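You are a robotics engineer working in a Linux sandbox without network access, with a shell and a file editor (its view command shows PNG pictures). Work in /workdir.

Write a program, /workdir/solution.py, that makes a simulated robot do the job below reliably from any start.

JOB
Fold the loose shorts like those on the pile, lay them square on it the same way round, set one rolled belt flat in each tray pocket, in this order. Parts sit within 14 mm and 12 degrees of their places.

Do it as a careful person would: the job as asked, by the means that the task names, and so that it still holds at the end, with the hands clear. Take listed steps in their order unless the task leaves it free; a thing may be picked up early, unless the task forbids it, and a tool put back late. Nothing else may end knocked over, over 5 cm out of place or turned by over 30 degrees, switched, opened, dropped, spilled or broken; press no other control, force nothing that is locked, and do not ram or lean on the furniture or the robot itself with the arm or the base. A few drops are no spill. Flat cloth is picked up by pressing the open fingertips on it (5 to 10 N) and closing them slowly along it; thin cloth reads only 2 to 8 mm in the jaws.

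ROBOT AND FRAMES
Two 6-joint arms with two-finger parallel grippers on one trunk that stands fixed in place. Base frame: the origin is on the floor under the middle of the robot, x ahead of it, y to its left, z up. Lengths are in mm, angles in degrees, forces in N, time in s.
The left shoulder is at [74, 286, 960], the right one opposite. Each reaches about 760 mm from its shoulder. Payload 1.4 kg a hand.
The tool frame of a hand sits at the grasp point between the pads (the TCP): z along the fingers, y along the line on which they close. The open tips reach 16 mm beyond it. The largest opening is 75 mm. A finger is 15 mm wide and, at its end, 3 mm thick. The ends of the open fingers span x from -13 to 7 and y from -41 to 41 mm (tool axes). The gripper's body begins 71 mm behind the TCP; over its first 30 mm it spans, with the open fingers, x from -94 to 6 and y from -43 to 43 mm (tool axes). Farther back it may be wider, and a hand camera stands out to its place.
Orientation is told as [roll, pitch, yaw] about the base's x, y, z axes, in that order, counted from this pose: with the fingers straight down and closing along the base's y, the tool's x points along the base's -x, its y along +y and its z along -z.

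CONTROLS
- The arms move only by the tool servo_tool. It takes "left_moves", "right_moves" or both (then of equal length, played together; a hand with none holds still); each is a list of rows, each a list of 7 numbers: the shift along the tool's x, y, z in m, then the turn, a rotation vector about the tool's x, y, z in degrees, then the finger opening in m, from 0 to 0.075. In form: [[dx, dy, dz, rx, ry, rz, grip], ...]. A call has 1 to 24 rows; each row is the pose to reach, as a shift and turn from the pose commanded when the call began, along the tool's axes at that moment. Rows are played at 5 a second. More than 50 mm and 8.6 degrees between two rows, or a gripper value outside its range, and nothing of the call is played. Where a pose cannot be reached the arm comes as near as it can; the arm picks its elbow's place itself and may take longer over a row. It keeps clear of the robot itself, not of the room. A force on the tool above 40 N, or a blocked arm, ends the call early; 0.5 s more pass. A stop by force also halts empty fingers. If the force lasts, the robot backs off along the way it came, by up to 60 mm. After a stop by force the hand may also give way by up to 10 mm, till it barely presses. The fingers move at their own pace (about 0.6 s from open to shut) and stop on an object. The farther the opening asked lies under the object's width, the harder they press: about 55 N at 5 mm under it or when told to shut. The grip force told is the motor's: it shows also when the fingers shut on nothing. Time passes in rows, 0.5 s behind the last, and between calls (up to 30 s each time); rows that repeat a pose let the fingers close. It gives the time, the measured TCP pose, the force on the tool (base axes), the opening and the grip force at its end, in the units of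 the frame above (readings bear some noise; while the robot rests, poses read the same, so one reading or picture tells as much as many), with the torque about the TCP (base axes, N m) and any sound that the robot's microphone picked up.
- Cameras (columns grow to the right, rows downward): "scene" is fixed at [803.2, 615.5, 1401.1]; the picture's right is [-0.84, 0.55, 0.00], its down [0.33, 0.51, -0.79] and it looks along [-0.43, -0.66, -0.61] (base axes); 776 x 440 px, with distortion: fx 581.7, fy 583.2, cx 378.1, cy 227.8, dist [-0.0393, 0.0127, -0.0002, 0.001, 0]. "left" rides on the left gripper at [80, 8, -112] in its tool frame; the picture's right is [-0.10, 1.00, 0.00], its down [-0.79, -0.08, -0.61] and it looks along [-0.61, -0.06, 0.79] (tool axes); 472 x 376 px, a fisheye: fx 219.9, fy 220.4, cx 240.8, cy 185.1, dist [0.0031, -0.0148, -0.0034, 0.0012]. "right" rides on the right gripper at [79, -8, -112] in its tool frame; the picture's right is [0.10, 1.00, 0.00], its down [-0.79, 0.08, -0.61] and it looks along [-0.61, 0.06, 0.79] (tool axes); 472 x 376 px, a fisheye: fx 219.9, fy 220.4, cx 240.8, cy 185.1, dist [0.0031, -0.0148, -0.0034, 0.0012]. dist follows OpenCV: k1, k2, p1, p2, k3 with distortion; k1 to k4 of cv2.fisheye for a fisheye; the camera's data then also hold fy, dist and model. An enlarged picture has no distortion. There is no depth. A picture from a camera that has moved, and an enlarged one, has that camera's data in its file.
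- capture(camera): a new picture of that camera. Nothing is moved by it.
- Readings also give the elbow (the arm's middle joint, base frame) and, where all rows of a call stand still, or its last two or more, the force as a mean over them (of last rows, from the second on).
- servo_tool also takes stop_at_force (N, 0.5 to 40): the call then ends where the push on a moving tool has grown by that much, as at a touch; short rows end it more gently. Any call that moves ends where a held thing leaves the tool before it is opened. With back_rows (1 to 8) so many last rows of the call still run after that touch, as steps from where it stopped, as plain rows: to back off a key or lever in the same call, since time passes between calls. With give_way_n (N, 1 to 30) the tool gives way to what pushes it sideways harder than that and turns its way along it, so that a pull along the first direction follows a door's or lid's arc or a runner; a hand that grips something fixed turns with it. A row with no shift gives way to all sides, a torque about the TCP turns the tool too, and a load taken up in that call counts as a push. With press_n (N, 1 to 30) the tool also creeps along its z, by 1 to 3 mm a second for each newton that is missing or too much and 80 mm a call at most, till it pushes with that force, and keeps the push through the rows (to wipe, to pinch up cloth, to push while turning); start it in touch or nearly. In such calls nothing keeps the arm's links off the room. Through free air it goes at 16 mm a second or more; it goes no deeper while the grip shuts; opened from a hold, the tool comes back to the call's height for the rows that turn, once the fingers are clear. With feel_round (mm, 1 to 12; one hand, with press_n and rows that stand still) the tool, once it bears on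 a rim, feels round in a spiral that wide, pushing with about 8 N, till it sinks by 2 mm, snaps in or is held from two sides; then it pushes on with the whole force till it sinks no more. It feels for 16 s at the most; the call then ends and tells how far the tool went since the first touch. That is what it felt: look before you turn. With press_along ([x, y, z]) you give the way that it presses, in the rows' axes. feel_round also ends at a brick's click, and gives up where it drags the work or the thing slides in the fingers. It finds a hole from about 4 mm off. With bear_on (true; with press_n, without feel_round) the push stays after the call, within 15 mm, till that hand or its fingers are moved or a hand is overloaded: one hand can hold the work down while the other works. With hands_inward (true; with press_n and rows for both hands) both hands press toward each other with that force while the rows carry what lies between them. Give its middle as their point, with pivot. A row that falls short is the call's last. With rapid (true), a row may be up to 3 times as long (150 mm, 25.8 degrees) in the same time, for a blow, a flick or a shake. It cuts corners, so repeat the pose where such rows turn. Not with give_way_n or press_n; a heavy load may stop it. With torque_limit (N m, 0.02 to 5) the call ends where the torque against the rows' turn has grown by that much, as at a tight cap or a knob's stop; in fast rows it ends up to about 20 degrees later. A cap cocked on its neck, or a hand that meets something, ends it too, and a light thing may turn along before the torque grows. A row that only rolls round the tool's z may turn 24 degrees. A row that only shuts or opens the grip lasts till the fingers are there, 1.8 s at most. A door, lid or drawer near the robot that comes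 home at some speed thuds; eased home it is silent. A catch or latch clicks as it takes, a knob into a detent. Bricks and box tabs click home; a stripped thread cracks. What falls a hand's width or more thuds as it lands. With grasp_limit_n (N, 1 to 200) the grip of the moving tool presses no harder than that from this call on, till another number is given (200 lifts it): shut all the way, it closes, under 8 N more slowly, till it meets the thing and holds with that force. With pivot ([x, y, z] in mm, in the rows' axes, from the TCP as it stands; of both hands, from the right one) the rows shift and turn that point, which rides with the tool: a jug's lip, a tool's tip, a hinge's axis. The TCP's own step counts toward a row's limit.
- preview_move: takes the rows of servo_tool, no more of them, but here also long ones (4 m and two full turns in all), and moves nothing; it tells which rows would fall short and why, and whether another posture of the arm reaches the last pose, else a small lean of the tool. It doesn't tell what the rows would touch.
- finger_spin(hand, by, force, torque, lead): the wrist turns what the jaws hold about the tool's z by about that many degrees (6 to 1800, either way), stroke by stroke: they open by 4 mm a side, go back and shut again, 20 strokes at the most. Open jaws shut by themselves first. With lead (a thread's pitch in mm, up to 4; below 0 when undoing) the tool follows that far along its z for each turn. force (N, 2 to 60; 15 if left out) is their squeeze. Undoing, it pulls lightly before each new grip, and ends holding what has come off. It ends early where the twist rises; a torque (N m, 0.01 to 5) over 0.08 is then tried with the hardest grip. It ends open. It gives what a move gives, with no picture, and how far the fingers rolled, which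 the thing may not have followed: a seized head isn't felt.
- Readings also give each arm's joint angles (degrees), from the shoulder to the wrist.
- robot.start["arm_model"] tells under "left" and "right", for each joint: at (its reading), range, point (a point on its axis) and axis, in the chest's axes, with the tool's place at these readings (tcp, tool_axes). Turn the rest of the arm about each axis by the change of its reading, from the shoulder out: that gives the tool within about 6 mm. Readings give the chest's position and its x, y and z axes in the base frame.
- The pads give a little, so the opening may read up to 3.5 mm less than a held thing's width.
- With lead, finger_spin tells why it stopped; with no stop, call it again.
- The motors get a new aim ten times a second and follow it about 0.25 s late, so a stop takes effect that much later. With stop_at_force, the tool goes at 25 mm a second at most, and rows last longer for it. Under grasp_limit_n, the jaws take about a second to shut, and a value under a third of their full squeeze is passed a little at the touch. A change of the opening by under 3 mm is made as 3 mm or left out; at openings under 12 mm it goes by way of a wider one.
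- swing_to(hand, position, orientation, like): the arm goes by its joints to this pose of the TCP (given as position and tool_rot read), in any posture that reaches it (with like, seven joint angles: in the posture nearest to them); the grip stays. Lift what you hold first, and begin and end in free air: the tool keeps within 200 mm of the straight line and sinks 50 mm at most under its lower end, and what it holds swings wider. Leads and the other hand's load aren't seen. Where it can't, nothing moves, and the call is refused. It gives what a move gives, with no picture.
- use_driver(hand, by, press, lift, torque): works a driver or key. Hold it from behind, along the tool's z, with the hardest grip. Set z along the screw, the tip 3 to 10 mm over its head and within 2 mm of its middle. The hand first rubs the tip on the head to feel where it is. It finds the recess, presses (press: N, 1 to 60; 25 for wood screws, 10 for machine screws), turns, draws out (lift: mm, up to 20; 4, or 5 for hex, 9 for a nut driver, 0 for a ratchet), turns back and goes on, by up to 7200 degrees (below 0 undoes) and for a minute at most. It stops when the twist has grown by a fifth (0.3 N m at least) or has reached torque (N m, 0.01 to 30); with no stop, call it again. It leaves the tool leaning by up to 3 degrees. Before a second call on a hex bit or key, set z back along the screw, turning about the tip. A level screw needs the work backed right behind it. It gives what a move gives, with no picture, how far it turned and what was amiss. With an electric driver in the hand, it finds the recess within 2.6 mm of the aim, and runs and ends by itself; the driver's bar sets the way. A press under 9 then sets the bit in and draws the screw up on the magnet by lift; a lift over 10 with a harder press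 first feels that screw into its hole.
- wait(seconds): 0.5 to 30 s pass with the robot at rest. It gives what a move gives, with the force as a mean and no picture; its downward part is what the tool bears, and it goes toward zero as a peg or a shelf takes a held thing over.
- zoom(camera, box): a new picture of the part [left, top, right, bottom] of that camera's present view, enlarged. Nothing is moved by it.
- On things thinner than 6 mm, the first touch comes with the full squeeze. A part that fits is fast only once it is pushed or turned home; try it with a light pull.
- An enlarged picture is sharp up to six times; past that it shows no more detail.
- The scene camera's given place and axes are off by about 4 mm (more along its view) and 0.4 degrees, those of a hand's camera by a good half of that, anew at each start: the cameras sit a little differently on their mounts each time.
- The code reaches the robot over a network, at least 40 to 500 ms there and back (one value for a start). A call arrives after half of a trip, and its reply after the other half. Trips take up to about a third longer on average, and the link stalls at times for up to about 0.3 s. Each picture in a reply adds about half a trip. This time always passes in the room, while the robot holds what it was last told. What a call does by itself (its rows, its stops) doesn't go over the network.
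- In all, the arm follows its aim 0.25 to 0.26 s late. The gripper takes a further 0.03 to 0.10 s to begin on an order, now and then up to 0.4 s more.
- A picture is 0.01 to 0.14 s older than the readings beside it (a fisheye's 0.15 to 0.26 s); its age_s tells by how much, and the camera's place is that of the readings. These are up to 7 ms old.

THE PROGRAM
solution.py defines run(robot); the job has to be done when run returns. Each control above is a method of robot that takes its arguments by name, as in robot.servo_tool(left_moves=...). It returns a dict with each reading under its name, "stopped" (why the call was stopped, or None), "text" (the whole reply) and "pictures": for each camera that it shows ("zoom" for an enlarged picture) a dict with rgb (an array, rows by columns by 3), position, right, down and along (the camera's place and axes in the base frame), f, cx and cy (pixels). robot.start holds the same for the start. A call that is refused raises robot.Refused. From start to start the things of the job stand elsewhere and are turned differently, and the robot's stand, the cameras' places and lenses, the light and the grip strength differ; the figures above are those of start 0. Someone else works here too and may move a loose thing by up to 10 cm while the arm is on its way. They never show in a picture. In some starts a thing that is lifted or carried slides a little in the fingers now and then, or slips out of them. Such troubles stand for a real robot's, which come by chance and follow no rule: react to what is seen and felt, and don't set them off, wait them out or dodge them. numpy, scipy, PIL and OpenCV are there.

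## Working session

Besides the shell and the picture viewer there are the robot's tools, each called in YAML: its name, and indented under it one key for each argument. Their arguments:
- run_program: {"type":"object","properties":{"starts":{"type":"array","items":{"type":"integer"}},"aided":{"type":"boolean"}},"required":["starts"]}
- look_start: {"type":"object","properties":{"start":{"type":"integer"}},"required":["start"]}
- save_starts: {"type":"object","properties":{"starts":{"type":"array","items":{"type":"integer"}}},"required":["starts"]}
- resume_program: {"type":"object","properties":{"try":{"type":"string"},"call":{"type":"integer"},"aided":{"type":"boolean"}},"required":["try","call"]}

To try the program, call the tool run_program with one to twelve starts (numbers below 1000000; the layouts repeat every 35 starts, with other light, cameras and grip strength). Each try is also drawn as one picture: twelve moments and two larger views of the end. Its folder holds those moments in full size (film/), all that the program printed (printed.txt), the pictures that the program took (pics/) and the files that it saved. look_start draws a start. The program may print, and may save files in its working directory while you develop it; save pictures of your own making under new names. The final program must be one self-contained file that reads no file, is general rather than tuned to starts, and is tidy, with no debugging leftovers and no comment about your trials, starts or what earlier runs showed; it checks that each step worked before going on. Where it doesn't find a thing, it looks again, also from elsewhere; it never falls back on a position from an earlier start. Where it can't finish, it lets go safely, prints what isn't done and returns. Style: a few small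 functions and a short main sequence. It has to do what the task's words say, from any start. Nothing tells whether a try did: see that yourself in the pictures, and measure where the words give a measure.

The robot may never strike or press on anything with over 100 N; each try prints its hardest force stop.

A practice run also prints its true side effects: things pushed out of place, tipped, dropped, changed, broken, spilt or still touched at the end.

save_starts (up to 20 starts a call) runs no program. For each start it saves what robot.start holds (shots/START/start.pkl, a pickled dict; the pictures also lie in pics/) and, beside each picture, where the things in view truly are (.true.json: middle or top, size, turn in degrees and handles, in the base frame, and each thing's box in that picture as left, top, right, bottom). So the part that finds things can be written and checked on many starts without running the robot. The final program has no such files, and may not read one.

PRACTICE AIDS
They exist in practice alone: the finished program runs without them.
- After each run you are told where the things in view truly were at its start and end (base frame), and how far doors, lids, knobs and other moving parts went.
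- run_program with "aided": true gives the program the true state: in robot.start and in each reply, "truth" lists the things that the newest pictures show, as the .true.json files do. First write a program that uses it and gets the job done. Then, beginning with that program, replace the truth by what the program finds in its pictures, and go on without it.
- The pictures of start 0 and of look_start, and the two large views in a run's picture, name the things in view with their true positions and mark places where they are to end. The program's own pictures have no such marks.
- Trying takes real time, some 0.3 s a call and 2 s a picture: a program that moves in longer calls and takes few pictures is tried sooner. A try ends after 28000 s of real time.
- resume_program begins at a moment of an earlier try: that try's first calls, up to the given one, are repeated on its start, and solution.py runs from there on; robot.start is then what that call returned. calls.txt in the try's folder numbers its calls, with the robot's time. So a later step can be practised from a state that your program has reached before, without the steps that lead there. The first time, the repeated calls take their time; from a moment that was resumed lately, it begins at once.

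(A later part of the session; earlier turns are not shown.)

View /workdir/v/b.png

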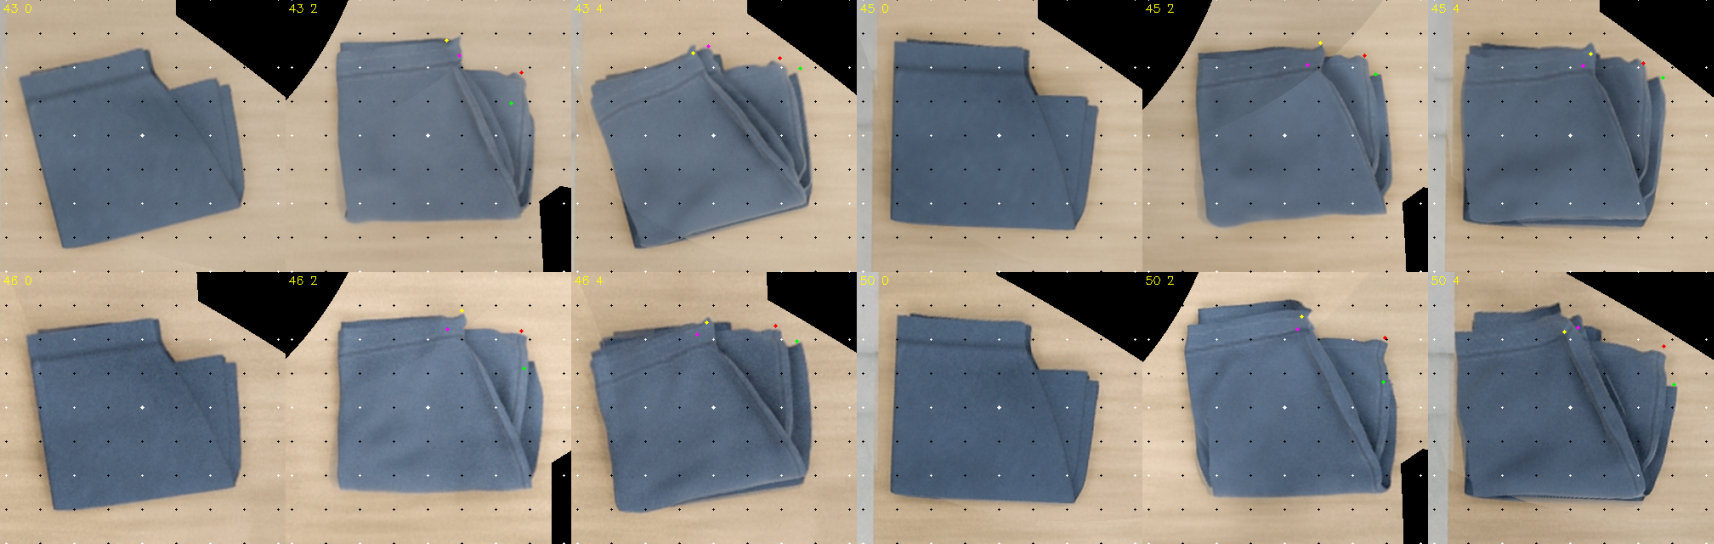

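View /workdir/v/a.png

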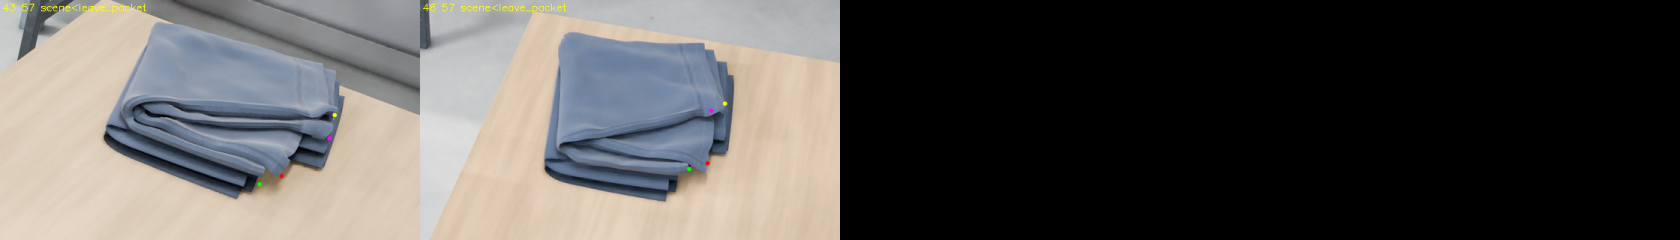

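```bash
cd /workdir; ls; wc -l src/*; cat src/a_core.py
```

```text
__pycache__
an1.py
an2.py
an3.py
an4.py
an5.py
cam.py
coll.py
design.py
dev.py
e1.py
e10.py
e11.py
e12.py
e13.py
e14.py
e15.py
e16.py
e17.py
e18.py
e19.py
e2.py
e20.py
e21.py
e22.py
e23.py
e24.py
e25.py
e26.py
e27.py
e28.py
e29.py
e3.py
e30.py
e31.py
e32.py
e33.py
e34.py
e35.py
e36.py
e37.py
e38.py
e39.py
e4.py
e40.py
e5.py
e6.py
e7.py
e8.py
e9.py
ed1.py
ed2.py
ed3.py
ev.py
hv.py
kin.py
lay.py
lg.sh
lib0.py
lib1.py
mk.py
mk.sh
mkposes.py
mont.py
mv.py
off.py
or.py
or2.py
ov.py
pics
pv.py
reach.py
runs
sh.sh
shots
sm.sh
solution.py
src
src_061
src_063
src_064
src_075
src_077
src_078
src_088
start0
sv.py
t1.py
t10.py
t11.py
t12.py
t13.py
t14.py
t15.py
t16.py
t17.py
t18.py
t19.py
t2.py
t20.py
t21.py
t22.py
t23.py
t24.py
t25.py
t26.py
t27.py
t28.py
t29.py
t3.py
t30.py
t31.py
t32.py
t33.py
t34.py
t35.py
t36.py
t37.py
t38.py
t39.py
t4.py
t40.py
t41.py
t42.py
t42b.py
t43.py
t44.py
t45.py
t46.py
t47.py
t48.py
t49.py
t5.py
t50.py
t51.py
t52.py
t53.py
t54.py
t55.py
t56.py
t57.py
t6.py
t60.py
t61.py
t62.py
t63.py
t64.py
t65.py
t66.py
t67.py
t68.py
t7.py
t8.py
t9.py
tr.py
tv.py
v
var.sh
vw.py
x1.py
x10.py
x11.py
x12.py
x13.py
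x13.tpl
x14.py
x2.py
x3.py
x4.py
x5.py
x6.py
x7.py
x8.py
x9.py
  400 src/a_core.py
  206 src/b_things.py
  400 src/c_parts.py
  379 src/d_cloth.py
  161 src/e_pile.py
   32 src/f_main.py
 1578 total
"""Fold the shorts, lay them on the pile, then set one belt in each tray pocket.

Lengths are in mm, angles in degrees and forces in N, all in the base frame.
"""
from itertools import product

import cv2
import numpy as np
from scipy.interpolate import CubicSpline
from scipy.optimize import least_squares, linear_sum_assignment
from scipy.spatial.transform import Rotation

TABLE = 740.0
UP = np.array([0.0, 0.0, 1.0])
DOWN = np.diag([-1.0, 1.0, -1.0])
TIP = 16.0  # from the TCP to the fingertips
CAMERA = np.array([80, 0, -112])  # in the tool frame


class Trouble(Exception):
    """A step that could not be done."""


# ---------------------------------------------------------------- geometry

def turn(axis, angle):
    return Rotation.from_euler(axis, angle, degrees=True).as_matrix()


def spin(vector):
    return Rotation.from_rotvec(vector, degrees=True).as_matrix()


def twist(matrix):
    return Rotation.from_matrix(matrix).as_rotvec(degrees=True)


def frame(position, rotation):
    return np.vstack([np.c_[rotation, position], [0, 0, 0, 1]])


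def way(heading):
    """The level unit vector of a heading."""
    return np.array([np.cos(np.radians(heading)), np.sin(np.radians(heading)), 0.0])


def heading_of(vector):
    return np.degrees(np.arctan2(vector[1], vector[0]))


def wrap(angle, period=360):
    return (angle + period / 2) % period - period / 2


def at(point, z=TABLE):
    return np.array([point[0], point[1], z], float)


def apart(a, b):
    return np.hypot(a[0] - b[0], a[1] - b[1])


def tool(heading, tilt, roll=0):
    """Fingers down, then tilted forward along the heading and rolled."""
    return turn('z', heading) @ turn('y', -tilt) @ DOWN @ turn('z', roll)


def tips_at(point, rotation):
    """The pose that puts the lowest edge of the shut fingertips at the point."""
    return point - TIP * rotation[:, 2] + 3 * abs(rotation[2, 0]) * UP, rotation


# ---------------------------------------------------------------- arms

class Arm:
    """Kinematics of one arm, with the errors of its readings."""
    STIFFNESS = np.radians([80, 80, 80, 10, 10, 10])  # N m per degree
    MARGINS = np.array([[3, 3, 25, 4, 8, 3], [-3, -3, -6, -4, -8, -3]]).T

    def __init__(self, model, chest):
        used = [i for i, (low, high) in enumerate(model['range']) if high > low]
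        self.used, self.zero = used, np.array(model['at'])[used]
        self.limits = np.array(model['range'])[used] + self.MARGINS
        self.points = np.array(model['point'])[used] + chest
        self.axes = np.array(model['axis'])[used]
        self.axes /= np.linalg.norm(self.axes, axis=1)[:, None]
        self.screws = np.zeros((6, 4, 4))
        self.screws[:, :3, :3] = np.cross(np.eye(3), self.axes[:, None])
        self.screws[:, :3, 3] = np.cross(self.points, self.axes)
        self.tool = frame(np.add(model['tcp'], chest), spin(twist(np.transpose(model['tool_axes']))))
        self.base = self.points[0]
        self.errors = np.zeros(15)  # joint offsets, joint sag per N m, shift of the whole arm

    def forward(self, q):
        """Tool frame, joint axes and points on them, for one or many postures."""
        a = np.radians(q - self.zero)[..., None, None]
        links = np.eye(4) + np.sin(a) * self.screws + (1 - np.cos(a)) * (self.screws @ self.screws)
        for i in range(1, 6):
            links[..., i, :, :] = links[..., i - 1, :, :] @ links[..., i, :, :]
        axes = (links[..., :3, :3] @ self.axes[..., None])[..., 0]
        points = (links[..., :3, :3] @ self.points[..., None])[..., 0] + links[..., :3, 3]
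        return links[..., 5, :, :] @ self.tool, axes, points

    def weight_torques(self, q):
        pose, axes, points = self.forward(q)
        joints = np.moveaxis(points, -2, 0)
        masses = [(2, (joints[1] + joints[2]) / 2, 1.3), (3, (joints[2] + joints[3]) / 2, 1.0),
                  (4, joints[4], 0.45), (6, (pose @ [6, 0, -110, 1])[..., :3], 0.86)]
        return sum((np.arange(6) < carriers) * -9.81e-3 * kg
                   * np.cross(axes, middle[..., None, :] - points)[..., 2]
                   for carriers, middle, kg in masses)

    def play(self, q):
        """How far the joints truly lie from their readings."""
        return self.errors[:6] + self.errors[6:12] * self.weight_torques(q)

    def correction(self, q):
        """The transform from poses as read to true poses."""
        change = self.forward(q + self.play(q))[0] @ np.linalg.inv(self.forward(q)[0])
        return frame(self.errors[12:], np.eye(3)) @ change

    def solve(self, position, rotation, q):
        """True joint angles at the position, turned as near to the rotation as the limits allow."""
        low, high = (self.limits + self.play(q)[:, None]).T
        q, position = np.clip(q, low, high), position - self.errors[12:]
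        for _ in range(60):
            pose, axes, points = self.forward(q)
            miss = np.r_[position - pose[:3, 3], 25 * np.radians(twist(rotation @ pose[:3, :3].T))]
            jacobian = np.r_[np.cross(axes, pose[:3, 3] - points).T, 25 * axes.T]
            free = np.ones(6, bool)
            for _ in range(3):
                part = jacobian * free
                step = np.degrees(np.linalg.solve(part.T @ part + 20 * np.eye(6), part.T @ miss))
                free &= ~((q <= low) & (step < 0) | (q >= high) & (step > 0))
            q, before = np.clip(q + step / max(1, abs(step).max() / 10), low, high), q
            if abs(q - before).max() < 0.05:
                break
        return q

    def command(self, q, push):
        """The pose to order so that the arm stands at q and pushes down with that force, clear of its stand."""
        pose, axes, points = self.forward(q)
        lever = (pose @ [0, 0, TIP, 1])[:3] - points
        bend = -push * np.cross(axes, lever)[:, 2] / 1000 / self.STIFFNESS
        pose = self.forward(q - self.play(q) + bend)[0]
        x, _, z, _ = pose @ [*CAMERA, 1]
        pose[0, 3] += max(0, min(194 - x, 3 * (895 - z)))
        return pose

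    def bearing(self, point):
        return heading_of(point[:2] - self.base[:2])

    def radius(self, point):
        return apart(point, self.base)

    def posture(self, position, rotation):
        facing = self.bearing(position) * self.axes[0, 2]
        return self.solve(position, rotation, np.array([facing, 30, 70, 40, 90, 0]))

    def shortfall(self, position, rotation):
        """How far a pose is out of reach, in mm plus degrees."""
        pose = self.forward(self.posture(position, rotation))[0]
        return (np.linalg.norm(pose[:3, 3] + self.errors[12:] - position)
                + np.linalg.norm(twist(rotation @ pose[:3, :3].T)))

    def stretch(self, position, rotation):
        """By how many degrees the elbow is straighter than keeps the arm steady in the air."""
        return max(0, 52 - self.posture(position, rotation)[2])

    def tilt_for(self, point, least=10):
        """The outward tilt of the fingers that reaches a point on the table."""
        return max(least, np.interp(self.radius(point), [330, 450, 510, 570, 630, 690, 730, 750], [-20, 0, 12, 25, 38, 52, 62, 74]))


class Hand(Arm):
    """An arm with what it has been told."""

    def __init__(self, name, start):
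        super().__init__(start['arm_model'][name], np.array(start['chest position']))
        self.name, self.side = name, 1 if name == 'left' else -1
        self.trim, self.load, self.grip = np.zeros(3), 0.0, 75.0
        self.read(start)
        self.restart()

    def read(self, reply):
        self.q = np.array(reply[self.name + '_joint angles'])[self.used]
        rotation = turn('xyz', reply[self.name + '_tool_rot']) @ DOWN
        self.reading = frame(reply[self.name + '_position'], rotation)
        self.width = reply[self.name + '_gripper_width']

    def pose(self):
        pose = self.correction(self.q) @ self.reading
        return pose[:3, 3], pose[:3, :3]

    def restart(self):
        """Plan on from where the hand stands."""
        self.goal, self.push, self.trim = self.pose(), 0.0, np.zeros(3)
        self.ordered = self.forward(self.q)[0]

    def lifted(self):
        """A place above the things on the table, drawn in if the elbow would be too straight there."""
        position = at(self.goal[0], max(self.goal[0][2], 930))
        return position - min(3 * self.stretch(position, self.goal[1]), 60) * way(self.bearing(position))

    def rows(self, path):
        """servo_tool rows for a list of (position, rotation, opening, push)."""
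        q, start, rows = self.q, self.ordered, []
        for position, rotation, grip, push in path:
            q = self.solve(position + self.trim, rotation, q)
            step = np.linalg.inv(self.ordered) @ self.command(q, push)
            shift, roll = step[:3, 3], twist(step[:3, :3])
            share = 1 / max(1, np.linalg.norm(shift) / 49.5, np.linalg.norm(roll) / 8.5)
            self.ordered = self.ordered @ frame(shift * share, spin(roll * share))
            row = np.linalg.inv(start) @ self.ordered
            rows.append([*(row[:3, 3] / 1000).tolist(), *twist(row[:3, :3]).tolist(), float(grip) / 1000])
            self.goal, self.grip, self.push = (position, rotation), grip, push
        return rows


def between(a, b, share):
    """A path point part of the way from a to b."""
    rotation = a[1] @ spin(twist(a[1].T @ b[1]) * share)
    return (a[0] + (b[0] - a[0]) * share, rotation, *(np.add(a[2:], np.subtract(b[2:], a[2:]) * share)))


def waypoints(hand, targets, push):
    """Targets are (position, rotation[, opening]); None keeps the value before."""
    points = [(*hand.goal, hand.grip, hand.push)]
    for target in targets if isinstance(targets, list) else [targets]:
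        given = (*target, None)[:3]
        points.append((*(old if new is None else np.asarray(new, float)
                         for old, new in zip(points[-1], given)), push - hand.load))
    return points


class Rig:
    """The robot: two hands and three cameras."""

    def __init__(self, robot):
        self.robot = robot
        self.left, self.right = self.hands = Hand('left', robot.start), Hand('right', robot.start)
        self.mounts = {name: np.zeros(6) for name in ('left', 'right', 'scene')}
        self.scores, self.wood = np.zeros(48), {}

    def call(self, control, **arguments):
        reply = getattr(self.robot, control)(**arguments)
        for hand in self.hands:
            if hand.name + '_position' in reply:
                hand.read(reply)
        return reply

    def move(self, targets, step=44, rows=1, hold=0, push=0, load=None):
        """Take each hand through its targets, in step. Tells whether all rows were played."""
        for hand in targets:
            hand.load = hand.load if load is None else load
        points = [waypoints(hand, targets[hand], push) for hand in targets]
        path = []
        for start, end in zip(zip(*points), list(zip(*points))[1:]):
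            count = max(max(np.linalg.norm(b[0] - a[0]) / step, np.linalg.norm(twist(a[1].T @ b[1])) / 7.8)
                        for a, b in zip(start, end))
            count = max(rows, int(np.ceil(count)))
            path += [[between(a, b, (i + 1) / count) for a, b in zip(start, end)] for i in range(count)]
        path += path[-1:] * hold
        for first in range(0, len(path), 24):
            part = zip(targets, zip(*path[first:first + 24]))
            reply = self.call('servo_tool', **{hand.name + '_moves': hand.rows(own) for hand, own in part})
            if reply['stopped'] or any('out of reach' in key for key in reply):
                for hand in targets:
                    hand.restart()
                return False
        return True

    def settle(self, *hands, within=2.0):
        """Order away what the soft joints leave between the hands and their goals."""
        for _ in range(3):
            misses = [hand.goal[0] - hand.pose()[0] for hand in hands]
            if np.linalg.norm(misses, axis=1).max() < within:
                return
            for hand, miss in zip(hands, misses):
                hand.trim = np.clip(hand.trim + 0.8 * miss, -40, 40)
            self.move({hand: (None, None) for hand in hands}, rows=2)

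    def swing(self, hand, q):
        """Go to true joint angles by the joints, which also renews the ordered pose."""
        pose = hand.command(q, 0)
        like = np.zeros(7)
        like[hand.used] = q
        angles = Rotation.from_matrix(pose[:3, :3] @ DOWN).as_euler('xyz', degrees=True)
        try:
            reply = self.call('swing_to', hand=hand.name, position=pose[:3, 3].tolist(),
                              orientation=angles.tolist(), like=like.tolist())
        except self.robot.Refused:
            return False
        hand.restart()
        if not reply['stopped']:
            goal = hand.forward(q)[0]
            hand.ordered, hand.goal = pose, (goal[:3, 3] + hand.errors[12:], goal[:3, :3])
        return not reply['stopped']

    def rest(self, *hands):
        """Lift the hands and swing them aside, out of each other's way."""
        self.move({hand: (hand.lifted(), None) for hand in hands}, load=0)
        for hand in hands:
            heading = 45 if hand is self.left else -25
            pose = at(hand.base + 330 * way(heading), 1080), tool(heading, 25)
            if not self.swing(hand, hand.posture(*pose)):
                self.move({hand: pose})

    def look(self, hand=None, box=None):
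        """A picture from a hand's camera, or from the scene camera; enlarged if a box is given."""
        name = hand.name if hand else 'scene'
        for _ in range(6):
            before = np.array([each.q for each in self.hands])
            self.call('wait', seconds=0.5)
            if abs(before - [each.q for each in self.hands]).max() < 1:
                break
        reply = self.call('zoom', camera=name, box=box) if box else self.call('capture', camera=name)
        view = View(self, hand, reply['pictures']['zoom' if box else name])
        if name not in self.wood:
            self.wood[name] = view.wood_colour()
        return view


# ---------------------------------------------------------------- pictures

class View:
    """A picture with its camera's corrected place."""

    def __init__(self, rig, hand, picture):
        self.rig, self.hand, self.name = rig, hand, hand.name if hand else 'scene'
        self.rgb, self.dist = picture['rgb'], picture.get('dist')
        self.fisheye = picture.get('model') == 'fisheye'
        self.focus = np.array([picture['f'], picture.get('fy', picture['f'])])
        self.centre = np.array([picture['cx'], picture['cy']])
        self.told = frame(picture['position'], np.transpose([picture[key] for key in ('right', 'down', 'along')]))
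        self.q, self.opening = (hand.q, hand.width) if hand else (None, None)
        self.correct()

    def correct(self):
        mount = self.rig.mounts[self.name]
        pose = self.told @ frame(mount[3:], spin(mount[:3]))
        if self.hand:
            pose = self.hand.correction(self.q) @ pose
        self.eye, self.axes = pose[:3, 3], pose[:3, :3]

    def bend(self, radius):
        """The lens's radial factor."""
        k = np.zeros(4) if self.dist is None else self.dist
        terms = k if self.fisheye else k[:2]
        return 1 + sum(term * radius ** (2 * i + 2) for i, term in enumerate(terms))

    def pixels(self, points):
        local = (np.asarray(points, float) - self.eye) @ self.axes
        side = np.hypot(local[..., 0], local[..., 1]) + 1e-9
        radius = np.arctan2(side, local[..., 2])
        radius = np.minimum(radius, 1.4) if self.fisheye else np.tan(np.minimum(radius, 1.1))
        return local[..., :2] * (radius * self.bend(radius) / side)[..., None] * self.focus + self.centre

    def rays(self, pixels):
        flat = (np.asarray(pixels, float) - self.centre) / self.focus
        radius = seen = np.hypot(flat[..., 0], flat[..., 1]) + 1e-9
        for _ in range(6):
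            radius = seen / self.bend(radius)
        angle = radius if self.fisheye else np.arctan(radius)
        local = np.concatenate([flat * (np.sin(angle) / seen)[..., None], np.cos(angle)[..., None]], -1)
        return local @ self.axes.T

    def on_plane(self, pixels, z=TABLE):
        rays = self.rays(pixels)
        return self.eye + rays * ((z - self.eye[2]) / np.minimum(rays[..., 2:], -0.05))

    def clear(self, pixels):
        """Which pixels lie in the picture and beside the camera's own gripper."""
        u, v = pixels[..., 0], pixels[..., 1]
        height, width = self.rgb.shape[:2]
        inside = (u > 2) & (v > 2) & (u < width - 3) & (v < height - 3)
        if not self.fisheye:
            return inside
        across = abs(u - self.centre[0] + 3 - self.hand.side * 0.1 * (v - 160))
        gap = 0.8 * self.opening
        finger = (v > 142) & (across < gap + np.minimum(16 + 0.8 * (v - 148), 118 - 0.6 * gap))
        opening = (v < 255) & (across < gap - 18)
        return inside & (np.hypot(u - self.centre[0], v - self.centre[1]) < 228) & (~finger | opening)

    def logs(self):
        return np.log(cv2.GaussianBlur(self.rgb.astype(np.float32), (0, 0), 0.6) + 4)

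    def wood_colour(self):
        """The colour of the bare table: the brighter part of what is seen in front of the robot."""
        x, y = np.meshgrid(np.arange(330, 800, 8.0), np.arange(-300, 600, 8.0))
        pixels = self.pixels(np.dstack([x, y, 0 * x + TABLE]))
        u, v = pixels[self.clear(pixels)].astype(int).T
        colours = self.logs()[v, u]
        light = colours.mean(1)
        return np.median(colours[light > np.percentile(light, 85) - 0.25], axis=0)

    def colours(self):
        """Lightness, redness and yellowness, each as a log ratio to the bare table."""
        red, green, blue = np.moveaxis(self.logs() - self.rig.wood[self.name], 2, 0)
        return (red + green + blue) / 3, red - green, green - blue
```

```bash
cd /workdir; cat src/d_cloth.py
```

```text
# ---------------------------------------------------------------- cloth in pictures

SIGHT = np.array([-0.61, 0.0, 0.79])  # where a hand's camera looks, in the tool frame
WAIST = 364  # between the hands when they hold the waist's corners
PILE_TOP = TABLE + 32
SKEW = 7
TRIES = 3


def overlook(rig, hand, point, distance):
    """A picture of a point from as nearly straight above as the arm gets."""
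    for tilt in range(0, 75, 5):
        rotation = tool(hand.bearing(point), tilt, 105 * hand.side)
        ray = spin(28 * np.cross(UP, rotation @ SIGHT) / np.hypot(*(rotation @ SIGHT)[:2])) @ rotation @ SIGHT
        pose = point - distance * ray - rotation @ CAMERA, rotation
        if hand.shortfall(*pose) < 3 and hand.stretch(*pose) < 7:
            break
    rig.move({hand: (hand.lifted(), None, 0)})
    rig.swing(hand, hand.posture(*pose))
    rig.move({hand: pose})
    return rig.look(hand)


def pieces(mask):
    """Outlines of the pieces of cloth in a mask, from right to left."""
    count, labels = cv2.connectedComponents(opened(mask, 20).astype(np.uint8))
    gaps = np.array([BENCH.clearance(labels != i) for i in range(1, count)])
    masks = [mask & (gap == gaps.min(0)) & (gap < 60) for gap in gaps]
    found = [BENCH.points(outline) for own in masks for outline in outlines(own, 5000)]
    return sorted(found, key=lambda outline: outline[:, 1].mean())


def middle_of(outline):
    moments = cv2.moments(outline.astype(np.float32))
    return at(np.array([moments['m10'], moments['m01']]) / moments['m00'])


def corner(outline, heading):
    """The point of an outline that lies farthest along a heading."""
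    return at(outline[(outline @ way(heading)[:2]).argmax()])


def rim(outline, point, heading):
    """Where the line from a point along a heading leaves the outline."""
    along, across = ((outline - point[:2]) @ turn('z', heading)[:2, :2]).T
    return at(point) + along[abs(across) < abs(across).min() + 5].max() * way(heading)


def crotch_of(outline):
    """The bottom of the outline's deepest notch."""
    cells = BENCH.cells(outline)
    notches = cv2.convexityDefects(cells, cv2.convexHull(cells, returnPoints=False))[:, 0]
    return at(outline[notches[notches[:, 3].argmax(), 2]])


def gap_at(outline, point, heading):
    """Middle and width of the gap between the legs at the point."""
    along, across = ((outline - point[:2]) @ turn('z', heading)[:2, :2]).T
    near = across[abs(along) < 4]
    left, right = near[near > 0].min(initial=100), near[near < 0].max(initial=-100)
    return at(point) + (left + right) / 2 * way(heading + 90), left - right


def outline_in(world, views, middle, z):
    """The outline of the cloth that the views show about the middle."""
    mask = (vote(views, z, is_cloth) > 0.5) & (~world.pile_area | (apart(middle, world.pile) < 100))
    found = [BENCH.points(outline) for outline in outlines(mask, 1500)]
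    if not found:
        raise Trouble('the shorts were lost from sight')
    return min(found, key=lambda outline: apart(middle_of(outline), middle))


def sight_shorts(rig, world, middle, z=TABLE + 4):
    """The outline of the shorts lying about the middle, seen from both hands."""
    rig.move({hand: (at((350, middle[1] + 190 * hand.side), 1010), tool(0, 5), 0) for hand in rig.hands}, hold=1)
    return outline_in(world, [rig.look(hand) for hand in rig.hands], middle, z)


def find_loose_corner(rig, world):
    """The other corner of the waist, or None if it doesn't lie free."""
    held = rig.left.pose()[0]
    rig.move({rig.right: (at(held + [-280, -220, 0], 1000), tool(0, 5), 0)}, hold=1)
    outline = outline_in(world, [rig.look(rig.right)], held - [300, 0, 0], TABLE + 5)
    tip = corner(outline[np.linalg.norm(outline - held[:2], axis=1) < WAIST + 10], -110)
    return tip if WAIST - 60 < apart(tip, held) < WAIST + 5 else None


def find_cloth(rig, world):
    """Find the heap and, to its left, the pile."""
    rig.rest(*rig.hands)
    views = [rig.look()] + [peek(rig, rig.left, at((470, y)), 330) for y in (150, 480, 800)]
    found = pieces(vote(views, TABLE + 20, is_cloth) > 0.6)
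    if len(found) < 2:
        raise Trouble('the shorts and the pile were not both found')
    world.heap, world.pile = middle_of(found[0]), middle_of(found[-1])
    world.pile_area = BENCH.clearance(~BENCH.fill(found[-1])) < 8


def peeping_corner(outline):
    """The tip of a flat corner that peeps out beside a flap on a heap's far side, and its seam's heading; or None."""
    cells, middle, corners = BENCH.cells(outline), middle_of(outline), []
    for *ends, bottom, depth in cv2.convexityDefects(cells, cv2.convexHull(cells, returnPoints=False))[:, 0]:
        flap, tip = sorted(outline[ends], key=lambda end: end[1])
        if depth * BENCH.cell / 256 > 9 and abs(heading_of(tip - middle[:2])) < 55 and apart(tip, outline[bottom]) < 30:
            corners.append((apart(tip, outline[bottom]), at(tip), (heading_of(flap - tip) + 196) % 360))
    return min(corners, key=lambda found: found[0])[1:] if corners else None


def find_tab(rig, world):
    """The corner of the waist that shows in the heap, and the heading of its side seam."""
    rig.rest(rig.left)
    tabs = []
    for offset in ((100, 20, 0), (120, 45, 0), (120, -10, 0), (80, 40, 0), (140, 20, 0)):
        view = overlook(rig, rig.left, world.heap + offset, 300)
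        tab = peeping_corner(outline_in(world, [view], world.heap, TABLE + 3))
        for other in tabs if tab else []:
            if apart(tab[0], other[0]) < 5:
                return (tab[0] + other[0]) / 2, (tab[1] + other[1]) / 2
        tabs += [tab] if tab else []
    raise Trouble('no corner of the waist shows')


# ---------------------------------------------------------------- handling cloth

def holds(hand, least=1):
    return least < hand.width < 20


def check_hold(*hands):
    if not all(map(holds, hands)):
        raise Trouble('the shorts slipped out of the fingers')


def shut(rig, targets, **how):
    """Shut the fingers; cloth that shifts between them may end the first call early."""
    return rig.move(targets, **how) or rig.move(targets, **how)


def pinch(rig, hand, point, rotation, opening):
    """Press the open fingertips on flat cloth and shut them slowly. Tells whether they hold it."""
    position, _ = tips_at(at(point, TABLE + 1), rotation)
    rig.move({hand: (position + 150 * UP, rotation, opening)}, load=0)
    if lower(rig, hand, (position, rotation), fully=False) and rig.move({hand: (position - 4 * UP, None)}, rows=7, push=7):
        shut(rig, {hand: (None, None, 0)}, rows=7, hold=2, push=7)
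    rig.move({hand: (position + 15 * UP, None)}, rows=4)
    hand.trim = np.zeros(3)
    return holds(hand)


def reaching(hand, point, heading):
    """The most upright tool, closing across the heading, that reaches a point on the table."""
    rotations = [tool(heading, tilt) for tilt in range(6, 48, 2)]
    beyond = point + 8 * way(hand.bearing(point))
    return next((rotation for rotation in rotations if hand.shortfall(*tips_at(beyond, rotation)) < 1), rotations[-1])


def leaning(hand, point, heading, least):
    """The pose at the point with jaws that close across the heading, leaned outward as far as the reach needs."""
    outward = way(hand.bearing(point))
    poses = [tips_at(point, spin(np.cross(outward, UP) * lean) @ tool(heading, 0)) for lean in range(least, 86, 5)]
    return next((pose for pose in poses if hand.shortfall(pose[0] + 12 * outward, pose[1]) < 1), poses[-1])


def lean_on(heading, side, bank, tilt):
    """Jaws that close across the heading, banked toward its left (side 1) or right and tilted along it."""
    return turn('z', heading) @ turn('x', side * bank) @ tool(0, tilt)


def edge_poses(edges, inside, height, opening):
    """Targets with each hand's lower fingertip so far inside its edge, given as (point, rotation), and so high."""
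    targets = {}
    for hand, (point, rotation) in edges.items():
        down = -np.sign(rotation[2, 1]) * rotation[:, 1]
        inward = -at(down, 0) / np.hypot(*down[:2])
        tip = TIP * rotation[:, 2] + (opening / 2 + 2) * down - 4 * abs(rotation[2, 0]) * UP
        targets[hand] = point + height * UP + inside * inward - tip, rotation, opening
    return targets


def scoop(rig, edges, opening, depth, feeler=None):
    """Slide the lower fingers under the edges and grip. The feeler first finds the table's height by touch."""
    def poses(inside, height, width=opening):
        return edge_poses(edges, inside, height, width)

    if not (rig.move(poses(-22, 90), load=0) and rig.move(poses(-22, 25), hold=1)):
        return
    rig.settle(*edges)
    rig.move(poses(-22, 0), rows=5, hold=1)
    if feeler:
        rig.move({feeler: poses(-22, -3)[feeler]}, rows=2, hold=1, push=3)
        feeler.trim[2] += np.clip(feeler.pose()[0][2] - feeler.goal[0][2] - 4, -4, 3)
        rig.move(poses(-22, 0), rows=2)
    for height in (0, 3, 6):  # a fingertip that sticks on the table comes free higher up
        slid = rig.move(poses(depth, height), rows=3 if height else 8, hold=1)
        if slid and all(apart(hand.goal[0], hand.pose()[0]) < 12 for hand in edges):
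            break
    shut(rig, poses(depth, 2.5, 0), rows=4, hold=2)
    rig.move(poses(depth - 10, 19, 0), rows=3)
    for hand in edges:
        hand.trim = np.zeros(3)


def withdraw(rig, edges, opening):
    """Lay the edges down again and take the fingers out from under them."""
    rig.move(edge_poses(edges, 8, 12, 0), rows=3)
    rig.move(edge_poses(edges, 8, 8, opening), rows=3, hold=1)
    rig.move(edge_poses(edges, -35, 15, opening), rows=4)
    rig.move(edge_poses(edges, -35, 130, opening))


# ---------------------------------------------------------------- spreading and folding

def take_corner(rig, world):
    """The left hand takes the heap by the corner of the waist that shows."""
    left = rig.left
    for _ in range(TRIES):
        tip, seam = find_tab(rig, world)
        point = tip + 10 * way(seam) + 7 * way(seam + 90)
        if pinch(rig, left, point, tool(seam - 90, left.tilt_for(point, 16) + 4), 36):
            break
    else:
        raise Trouble('the corner of the waist could not be pinched')
    rig.move({left: (at(tip, 850), tool(seam - 90, 40))}, step=25, load=1)


def draw_out(rig, world):
    """The left hand lifts the shorts till they fall open, and draws them along the table, the waist on their right."""
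    left, y = rig.left, np.clip(world.waist[1] + 100, 90, 170)
    rig.move({left: [((520, (left.goal[0][1] + y) / 2, 1100), tool(-15, 70, -45)), ((450, y, 1420), tool(-15, 105, -50))]},
             hold=2, load=3.5)
    check_hold(left)
    end = np.array([700, y, 775])
    rig.move({left: [((330, y, 1290), tool(-15, 85, -55)), ((330, y, 1130), tool(-15, 55, -60))]}, step=30, load=2.5)
    rig.move({left: [((520, y, 880), tool(-15, 40, -60)), (end, tool(-15, left.tilt_for(end), -60))]}, step=30, load=0.5)
    check_hold(left)


def catch_corner(rig, world):
    """The right hand pinches the other corner of the waist; the shorts are drawn out anew if it is covered."""
    right = rig.right
    for _ in range(TRIES + 2):
        tip = find_loose_corner(rig, world)
        if tip is None:
            rig.rest(right)
            draw_out(rig, world)
            continue
        edge = heading_of(rig.left.pose()[0] - tip)
        point = tip + 9 * way(edge) + 10 * way(edge + 95)
        if pinch(rig, right, point, tool(edge, right.tilt_for(point, 26) + 4), 36):
            return
        rise(rig, right, 120)
    raise Trouble('the second corner of the waist could not be pinched')


def lay_out(rig, world):
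    """Both hands lift the shorts by the waist, draw them forward over the table's edge and let go."""
    far, y = world.waist[:2]

    def poses(hand, stations):
        path = []
        for x, z, tilt in stations:
            point = np.array([x, y + hand.side * WAIST / 2, z])
            heading = np.clip(hand.bearing(point), -45, 55)
            path.append((point, tool(heading, max(tilt, hand.tilt_for(point) - 3), max(-90, heading - 90))))
        return path

    back = [(430, 1000, 45), (300, 1225, 62), (215, 1215, 60)]
    forth = [(215, 1180, 57), (far - 260, 990, 35), (far - 30, 790, 35), (far, 762, 35)]
    rig.move({hand: poses(hand, back) for hand in rig.hands}, step=30, hold=3, load=1.8)
    rig.move({hand: poses(hand, forth) for hand in rig.hands}, step=30, hold=1, load=0)
    check_hold(*rig.hands)
    rig.move({hand: (None, None, 25) for hand in rig.hands}, hold=1)
    rig.move({hand: (hand.goal[0] + [5, -4 * hand.side, 90], None) for hand in rig.hands})


def find_spine(rig, world):
    """Where to pinch the waist's middle and the two inseams, a little right of the line between them."""
    outline = sight_shorts(rig, world, world.waist - [230, 0, 0])
    crotch, hips = crotch_of(outline), world.waist - [70, 0, 0]
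    if cv2.contourArea(outline.astype(np.float32)) < 185000 or apart(crotch, world.waist - [257, 0, 0]) > 50:
        raise Trouble('the shorts do not lie flat')
    middle = (rim(outline, hips, 90) + rim(outline, hips, -90)) / 2
    heading = heading_of(middle - crotch)
    gaps = [gap_at(outline, crotch - s * way(heading), heading) for s in range(30, 125, 5)]
    nearest = max(world.edge + 25, 325, middle[1] + 165)
    gap = [gaps[0][0], *(point for point, width in gaps if width < 58 and point[0] > nearest)][-1]
    heading = heading_of(middle - gap)
    rig.rest(rig.right)
    top = rim(outline_in(world, [overlook(rig, rig.left, hips, 300)], hips, TABLE + 4), middle, heading)
    rig.rest(rig.left)
    return top - 24 * way(heading) - 9 * way(heading + 90), gap, heading


def take_spine(rig, world):
    """The right hand draws the legs together and pinches both inseams; the left one pinches the waist's middle."""
    left, right = rig.hands
    top, gap, heading = find_spine(rig, world)
    rotation = reaching(right, gap, heading)
    pinch(rig, right, gap, rotation, 75)
    for _ in range(TRIES):
        rig.move({right: (None, None, 30)}, hold=1)
        if pinch(rig, right, gap - 7 * way(heading + 90), rotation, 72) and right.width > 2.5:
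            break
    else:
        raise Trouble('the inseams could not be pinched')
    rig.move({right: leaning(right, at(gap, TABLE + 22), heading, 50)})
    if not any(pinch(rig, left, top, reaching(left, top, heading), 65) for _ in range(TRIES)):
        raise Trouble('the waist could not be pinched')
    world.spine = top, gap


def fold_along(rig, world):
    """Lift the shorts by their middle line, so that the halves hang together, and draw them onto the table."""
    span, heading = apart(*world.spine) - 4, 18
    end = at((335 + span * way(heading)[0], world.waist[1] + 205), 0)

    def ends(stations):
        return [(end + top, end - span * way(heading) + gap) for top, gap in stations]

    def paths(pairs):
        left, right = [], []
        for top, gap in pairs:
            gap, along = top + (gap - top) * span / np.linalg.norm(gap - top), heading_of(top - gap)
            left.append(leaning(rig.left, top, along, 25))
            right.append(leaning(rig.right, gap, along, int(np.interp(rig.right.radius(gap), [250, 400], [20, 45]))))
        return {rig.left: left, rig.right: right}

    up = [((-20, -248, 1000), (0, -276, 980)), ((-45, -302, 1120), (-10, -366, 1050))]
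    down = [((-45, -302, 1080), (-10, -366, 1000)), ((-35, -302, 1020), (-7, -250, 950)),
            ((-20, -295, 895), (-4, -185, 885)), ((-12, -185, 858), (-3, -110, 825)),
            ((-5, -70, 778), (0, -40, 772)), ((0, 0, 758), (0, 0, 758))]
    up, down = paths([[at(point, 830) for point in world.spine]] + ends(up)), paths(ends(down))
    rig.move(up, step=30, hold=4, load=1.8)
    rig.move({hand: down[hand][:2] for hand in rig.hands}, step=25, hold=2, load=1)
    rig.move({hand: down[hand][2:] for hand in rig.hands}, step=25, hold=1, load=0)
    check_hold(*rig.hands)
    rig.move({hand: (None, None, 25) for hand in rig.hands}, hold=1)
    rig.move({hand: (hand.goal[0] + [0, 20 * hand.side, 165 + 35 * hand.side], None) for hand in rig.hands})
    world.half = at(end), heading


def take_middle(rig, world):
    """Both hands take the halved shorts by their edges, half way along."""
    top, heading = world.half
    station = top - 110 * way(heading + 90) - 226 * way(heading)
    heading -= SKEW
    for depth, thickness in ((28, 3.3), (32, 3.3), (36, 2.4), (40, 2.4)):
        rig.rest(rig.right)
        outline = sight_shorts(rig, world, station, TABLE + 6)
        edges = {hand: (rim(outline, station, heading + 90 * hand.side) + hover * UP,
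                        lean_on(heading - yaw, -hand.side, bank, 0))
                 for hand, hover, yaw, bank in zip(rig.hands, (1, -1), (-6, 12), (54, 66))}
        scoop(rig, edges, 45, depth, feeler=rig.right)
        if holds(rig.left, 2.4) and holds(rig.right, thickness):
            world.breadth = apart(*(point for point, _ in edges.values())) + 42 - 2 * depth
            return
        withdraw(rig, edges, 45)
    raise Trouble('the halved shorts could not be taken up')


def fold_across(rig, world):
    """Lift the halved shorts by their middle and lay them down again, the waist on top."""
    end = at((390, np.clip(world.pile[1] - 540, min(world.waist[1] - 30, 150), 150)), 0)

    def poses(hand, stations):
        return [(end + [x, (world.breadth / 2 + out) * hand.side, z], lean_on(hand.side * yaw, -hand.side, bank, tilt))
                for x, out, z, bank, yaw, tilt in stations]

    up = [(100, 0, 900, 65, 15, 0), (230, 0, 1020, 75, 30, 0), (290, 0, 1030, 80, 35, 0)]
    down = [(280, 0, 990, 80, 35, 0), (230, 0, 950, 75, 25, 0), (75, 0, 800, 60, 5, 15),
            (35, 0, 775, 55, 0, 20), (0, 0, 770, 55, 0, 20)]
    away = [(-5, 60, 795, 55, 0, 20), (-5, 80, 850, 55, 0, 20), (-5, 80, 930, 30, 0, 10)]
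    rig.move({hand: (at(hand.goal[0], 880), None) for hand in rig.hands}, step=30, load=1)
    rig.move({hand: poses(hand, up) for hand in rig.hands}, step=30, hold=3, load=1.8)
    rig.move({hand: poses(hand, down) for hand in rig.hands}, step=25, hold=1, load=0)
    check_hold(*rig.hands)
    rig.move({hand: (None, None, 20) for hand in rig.hands}, hold=1)
    rig.move({hand: poses(hand, away) for hand in rig.hands})
    world.packet = at(end + [110, -15, 0])
```

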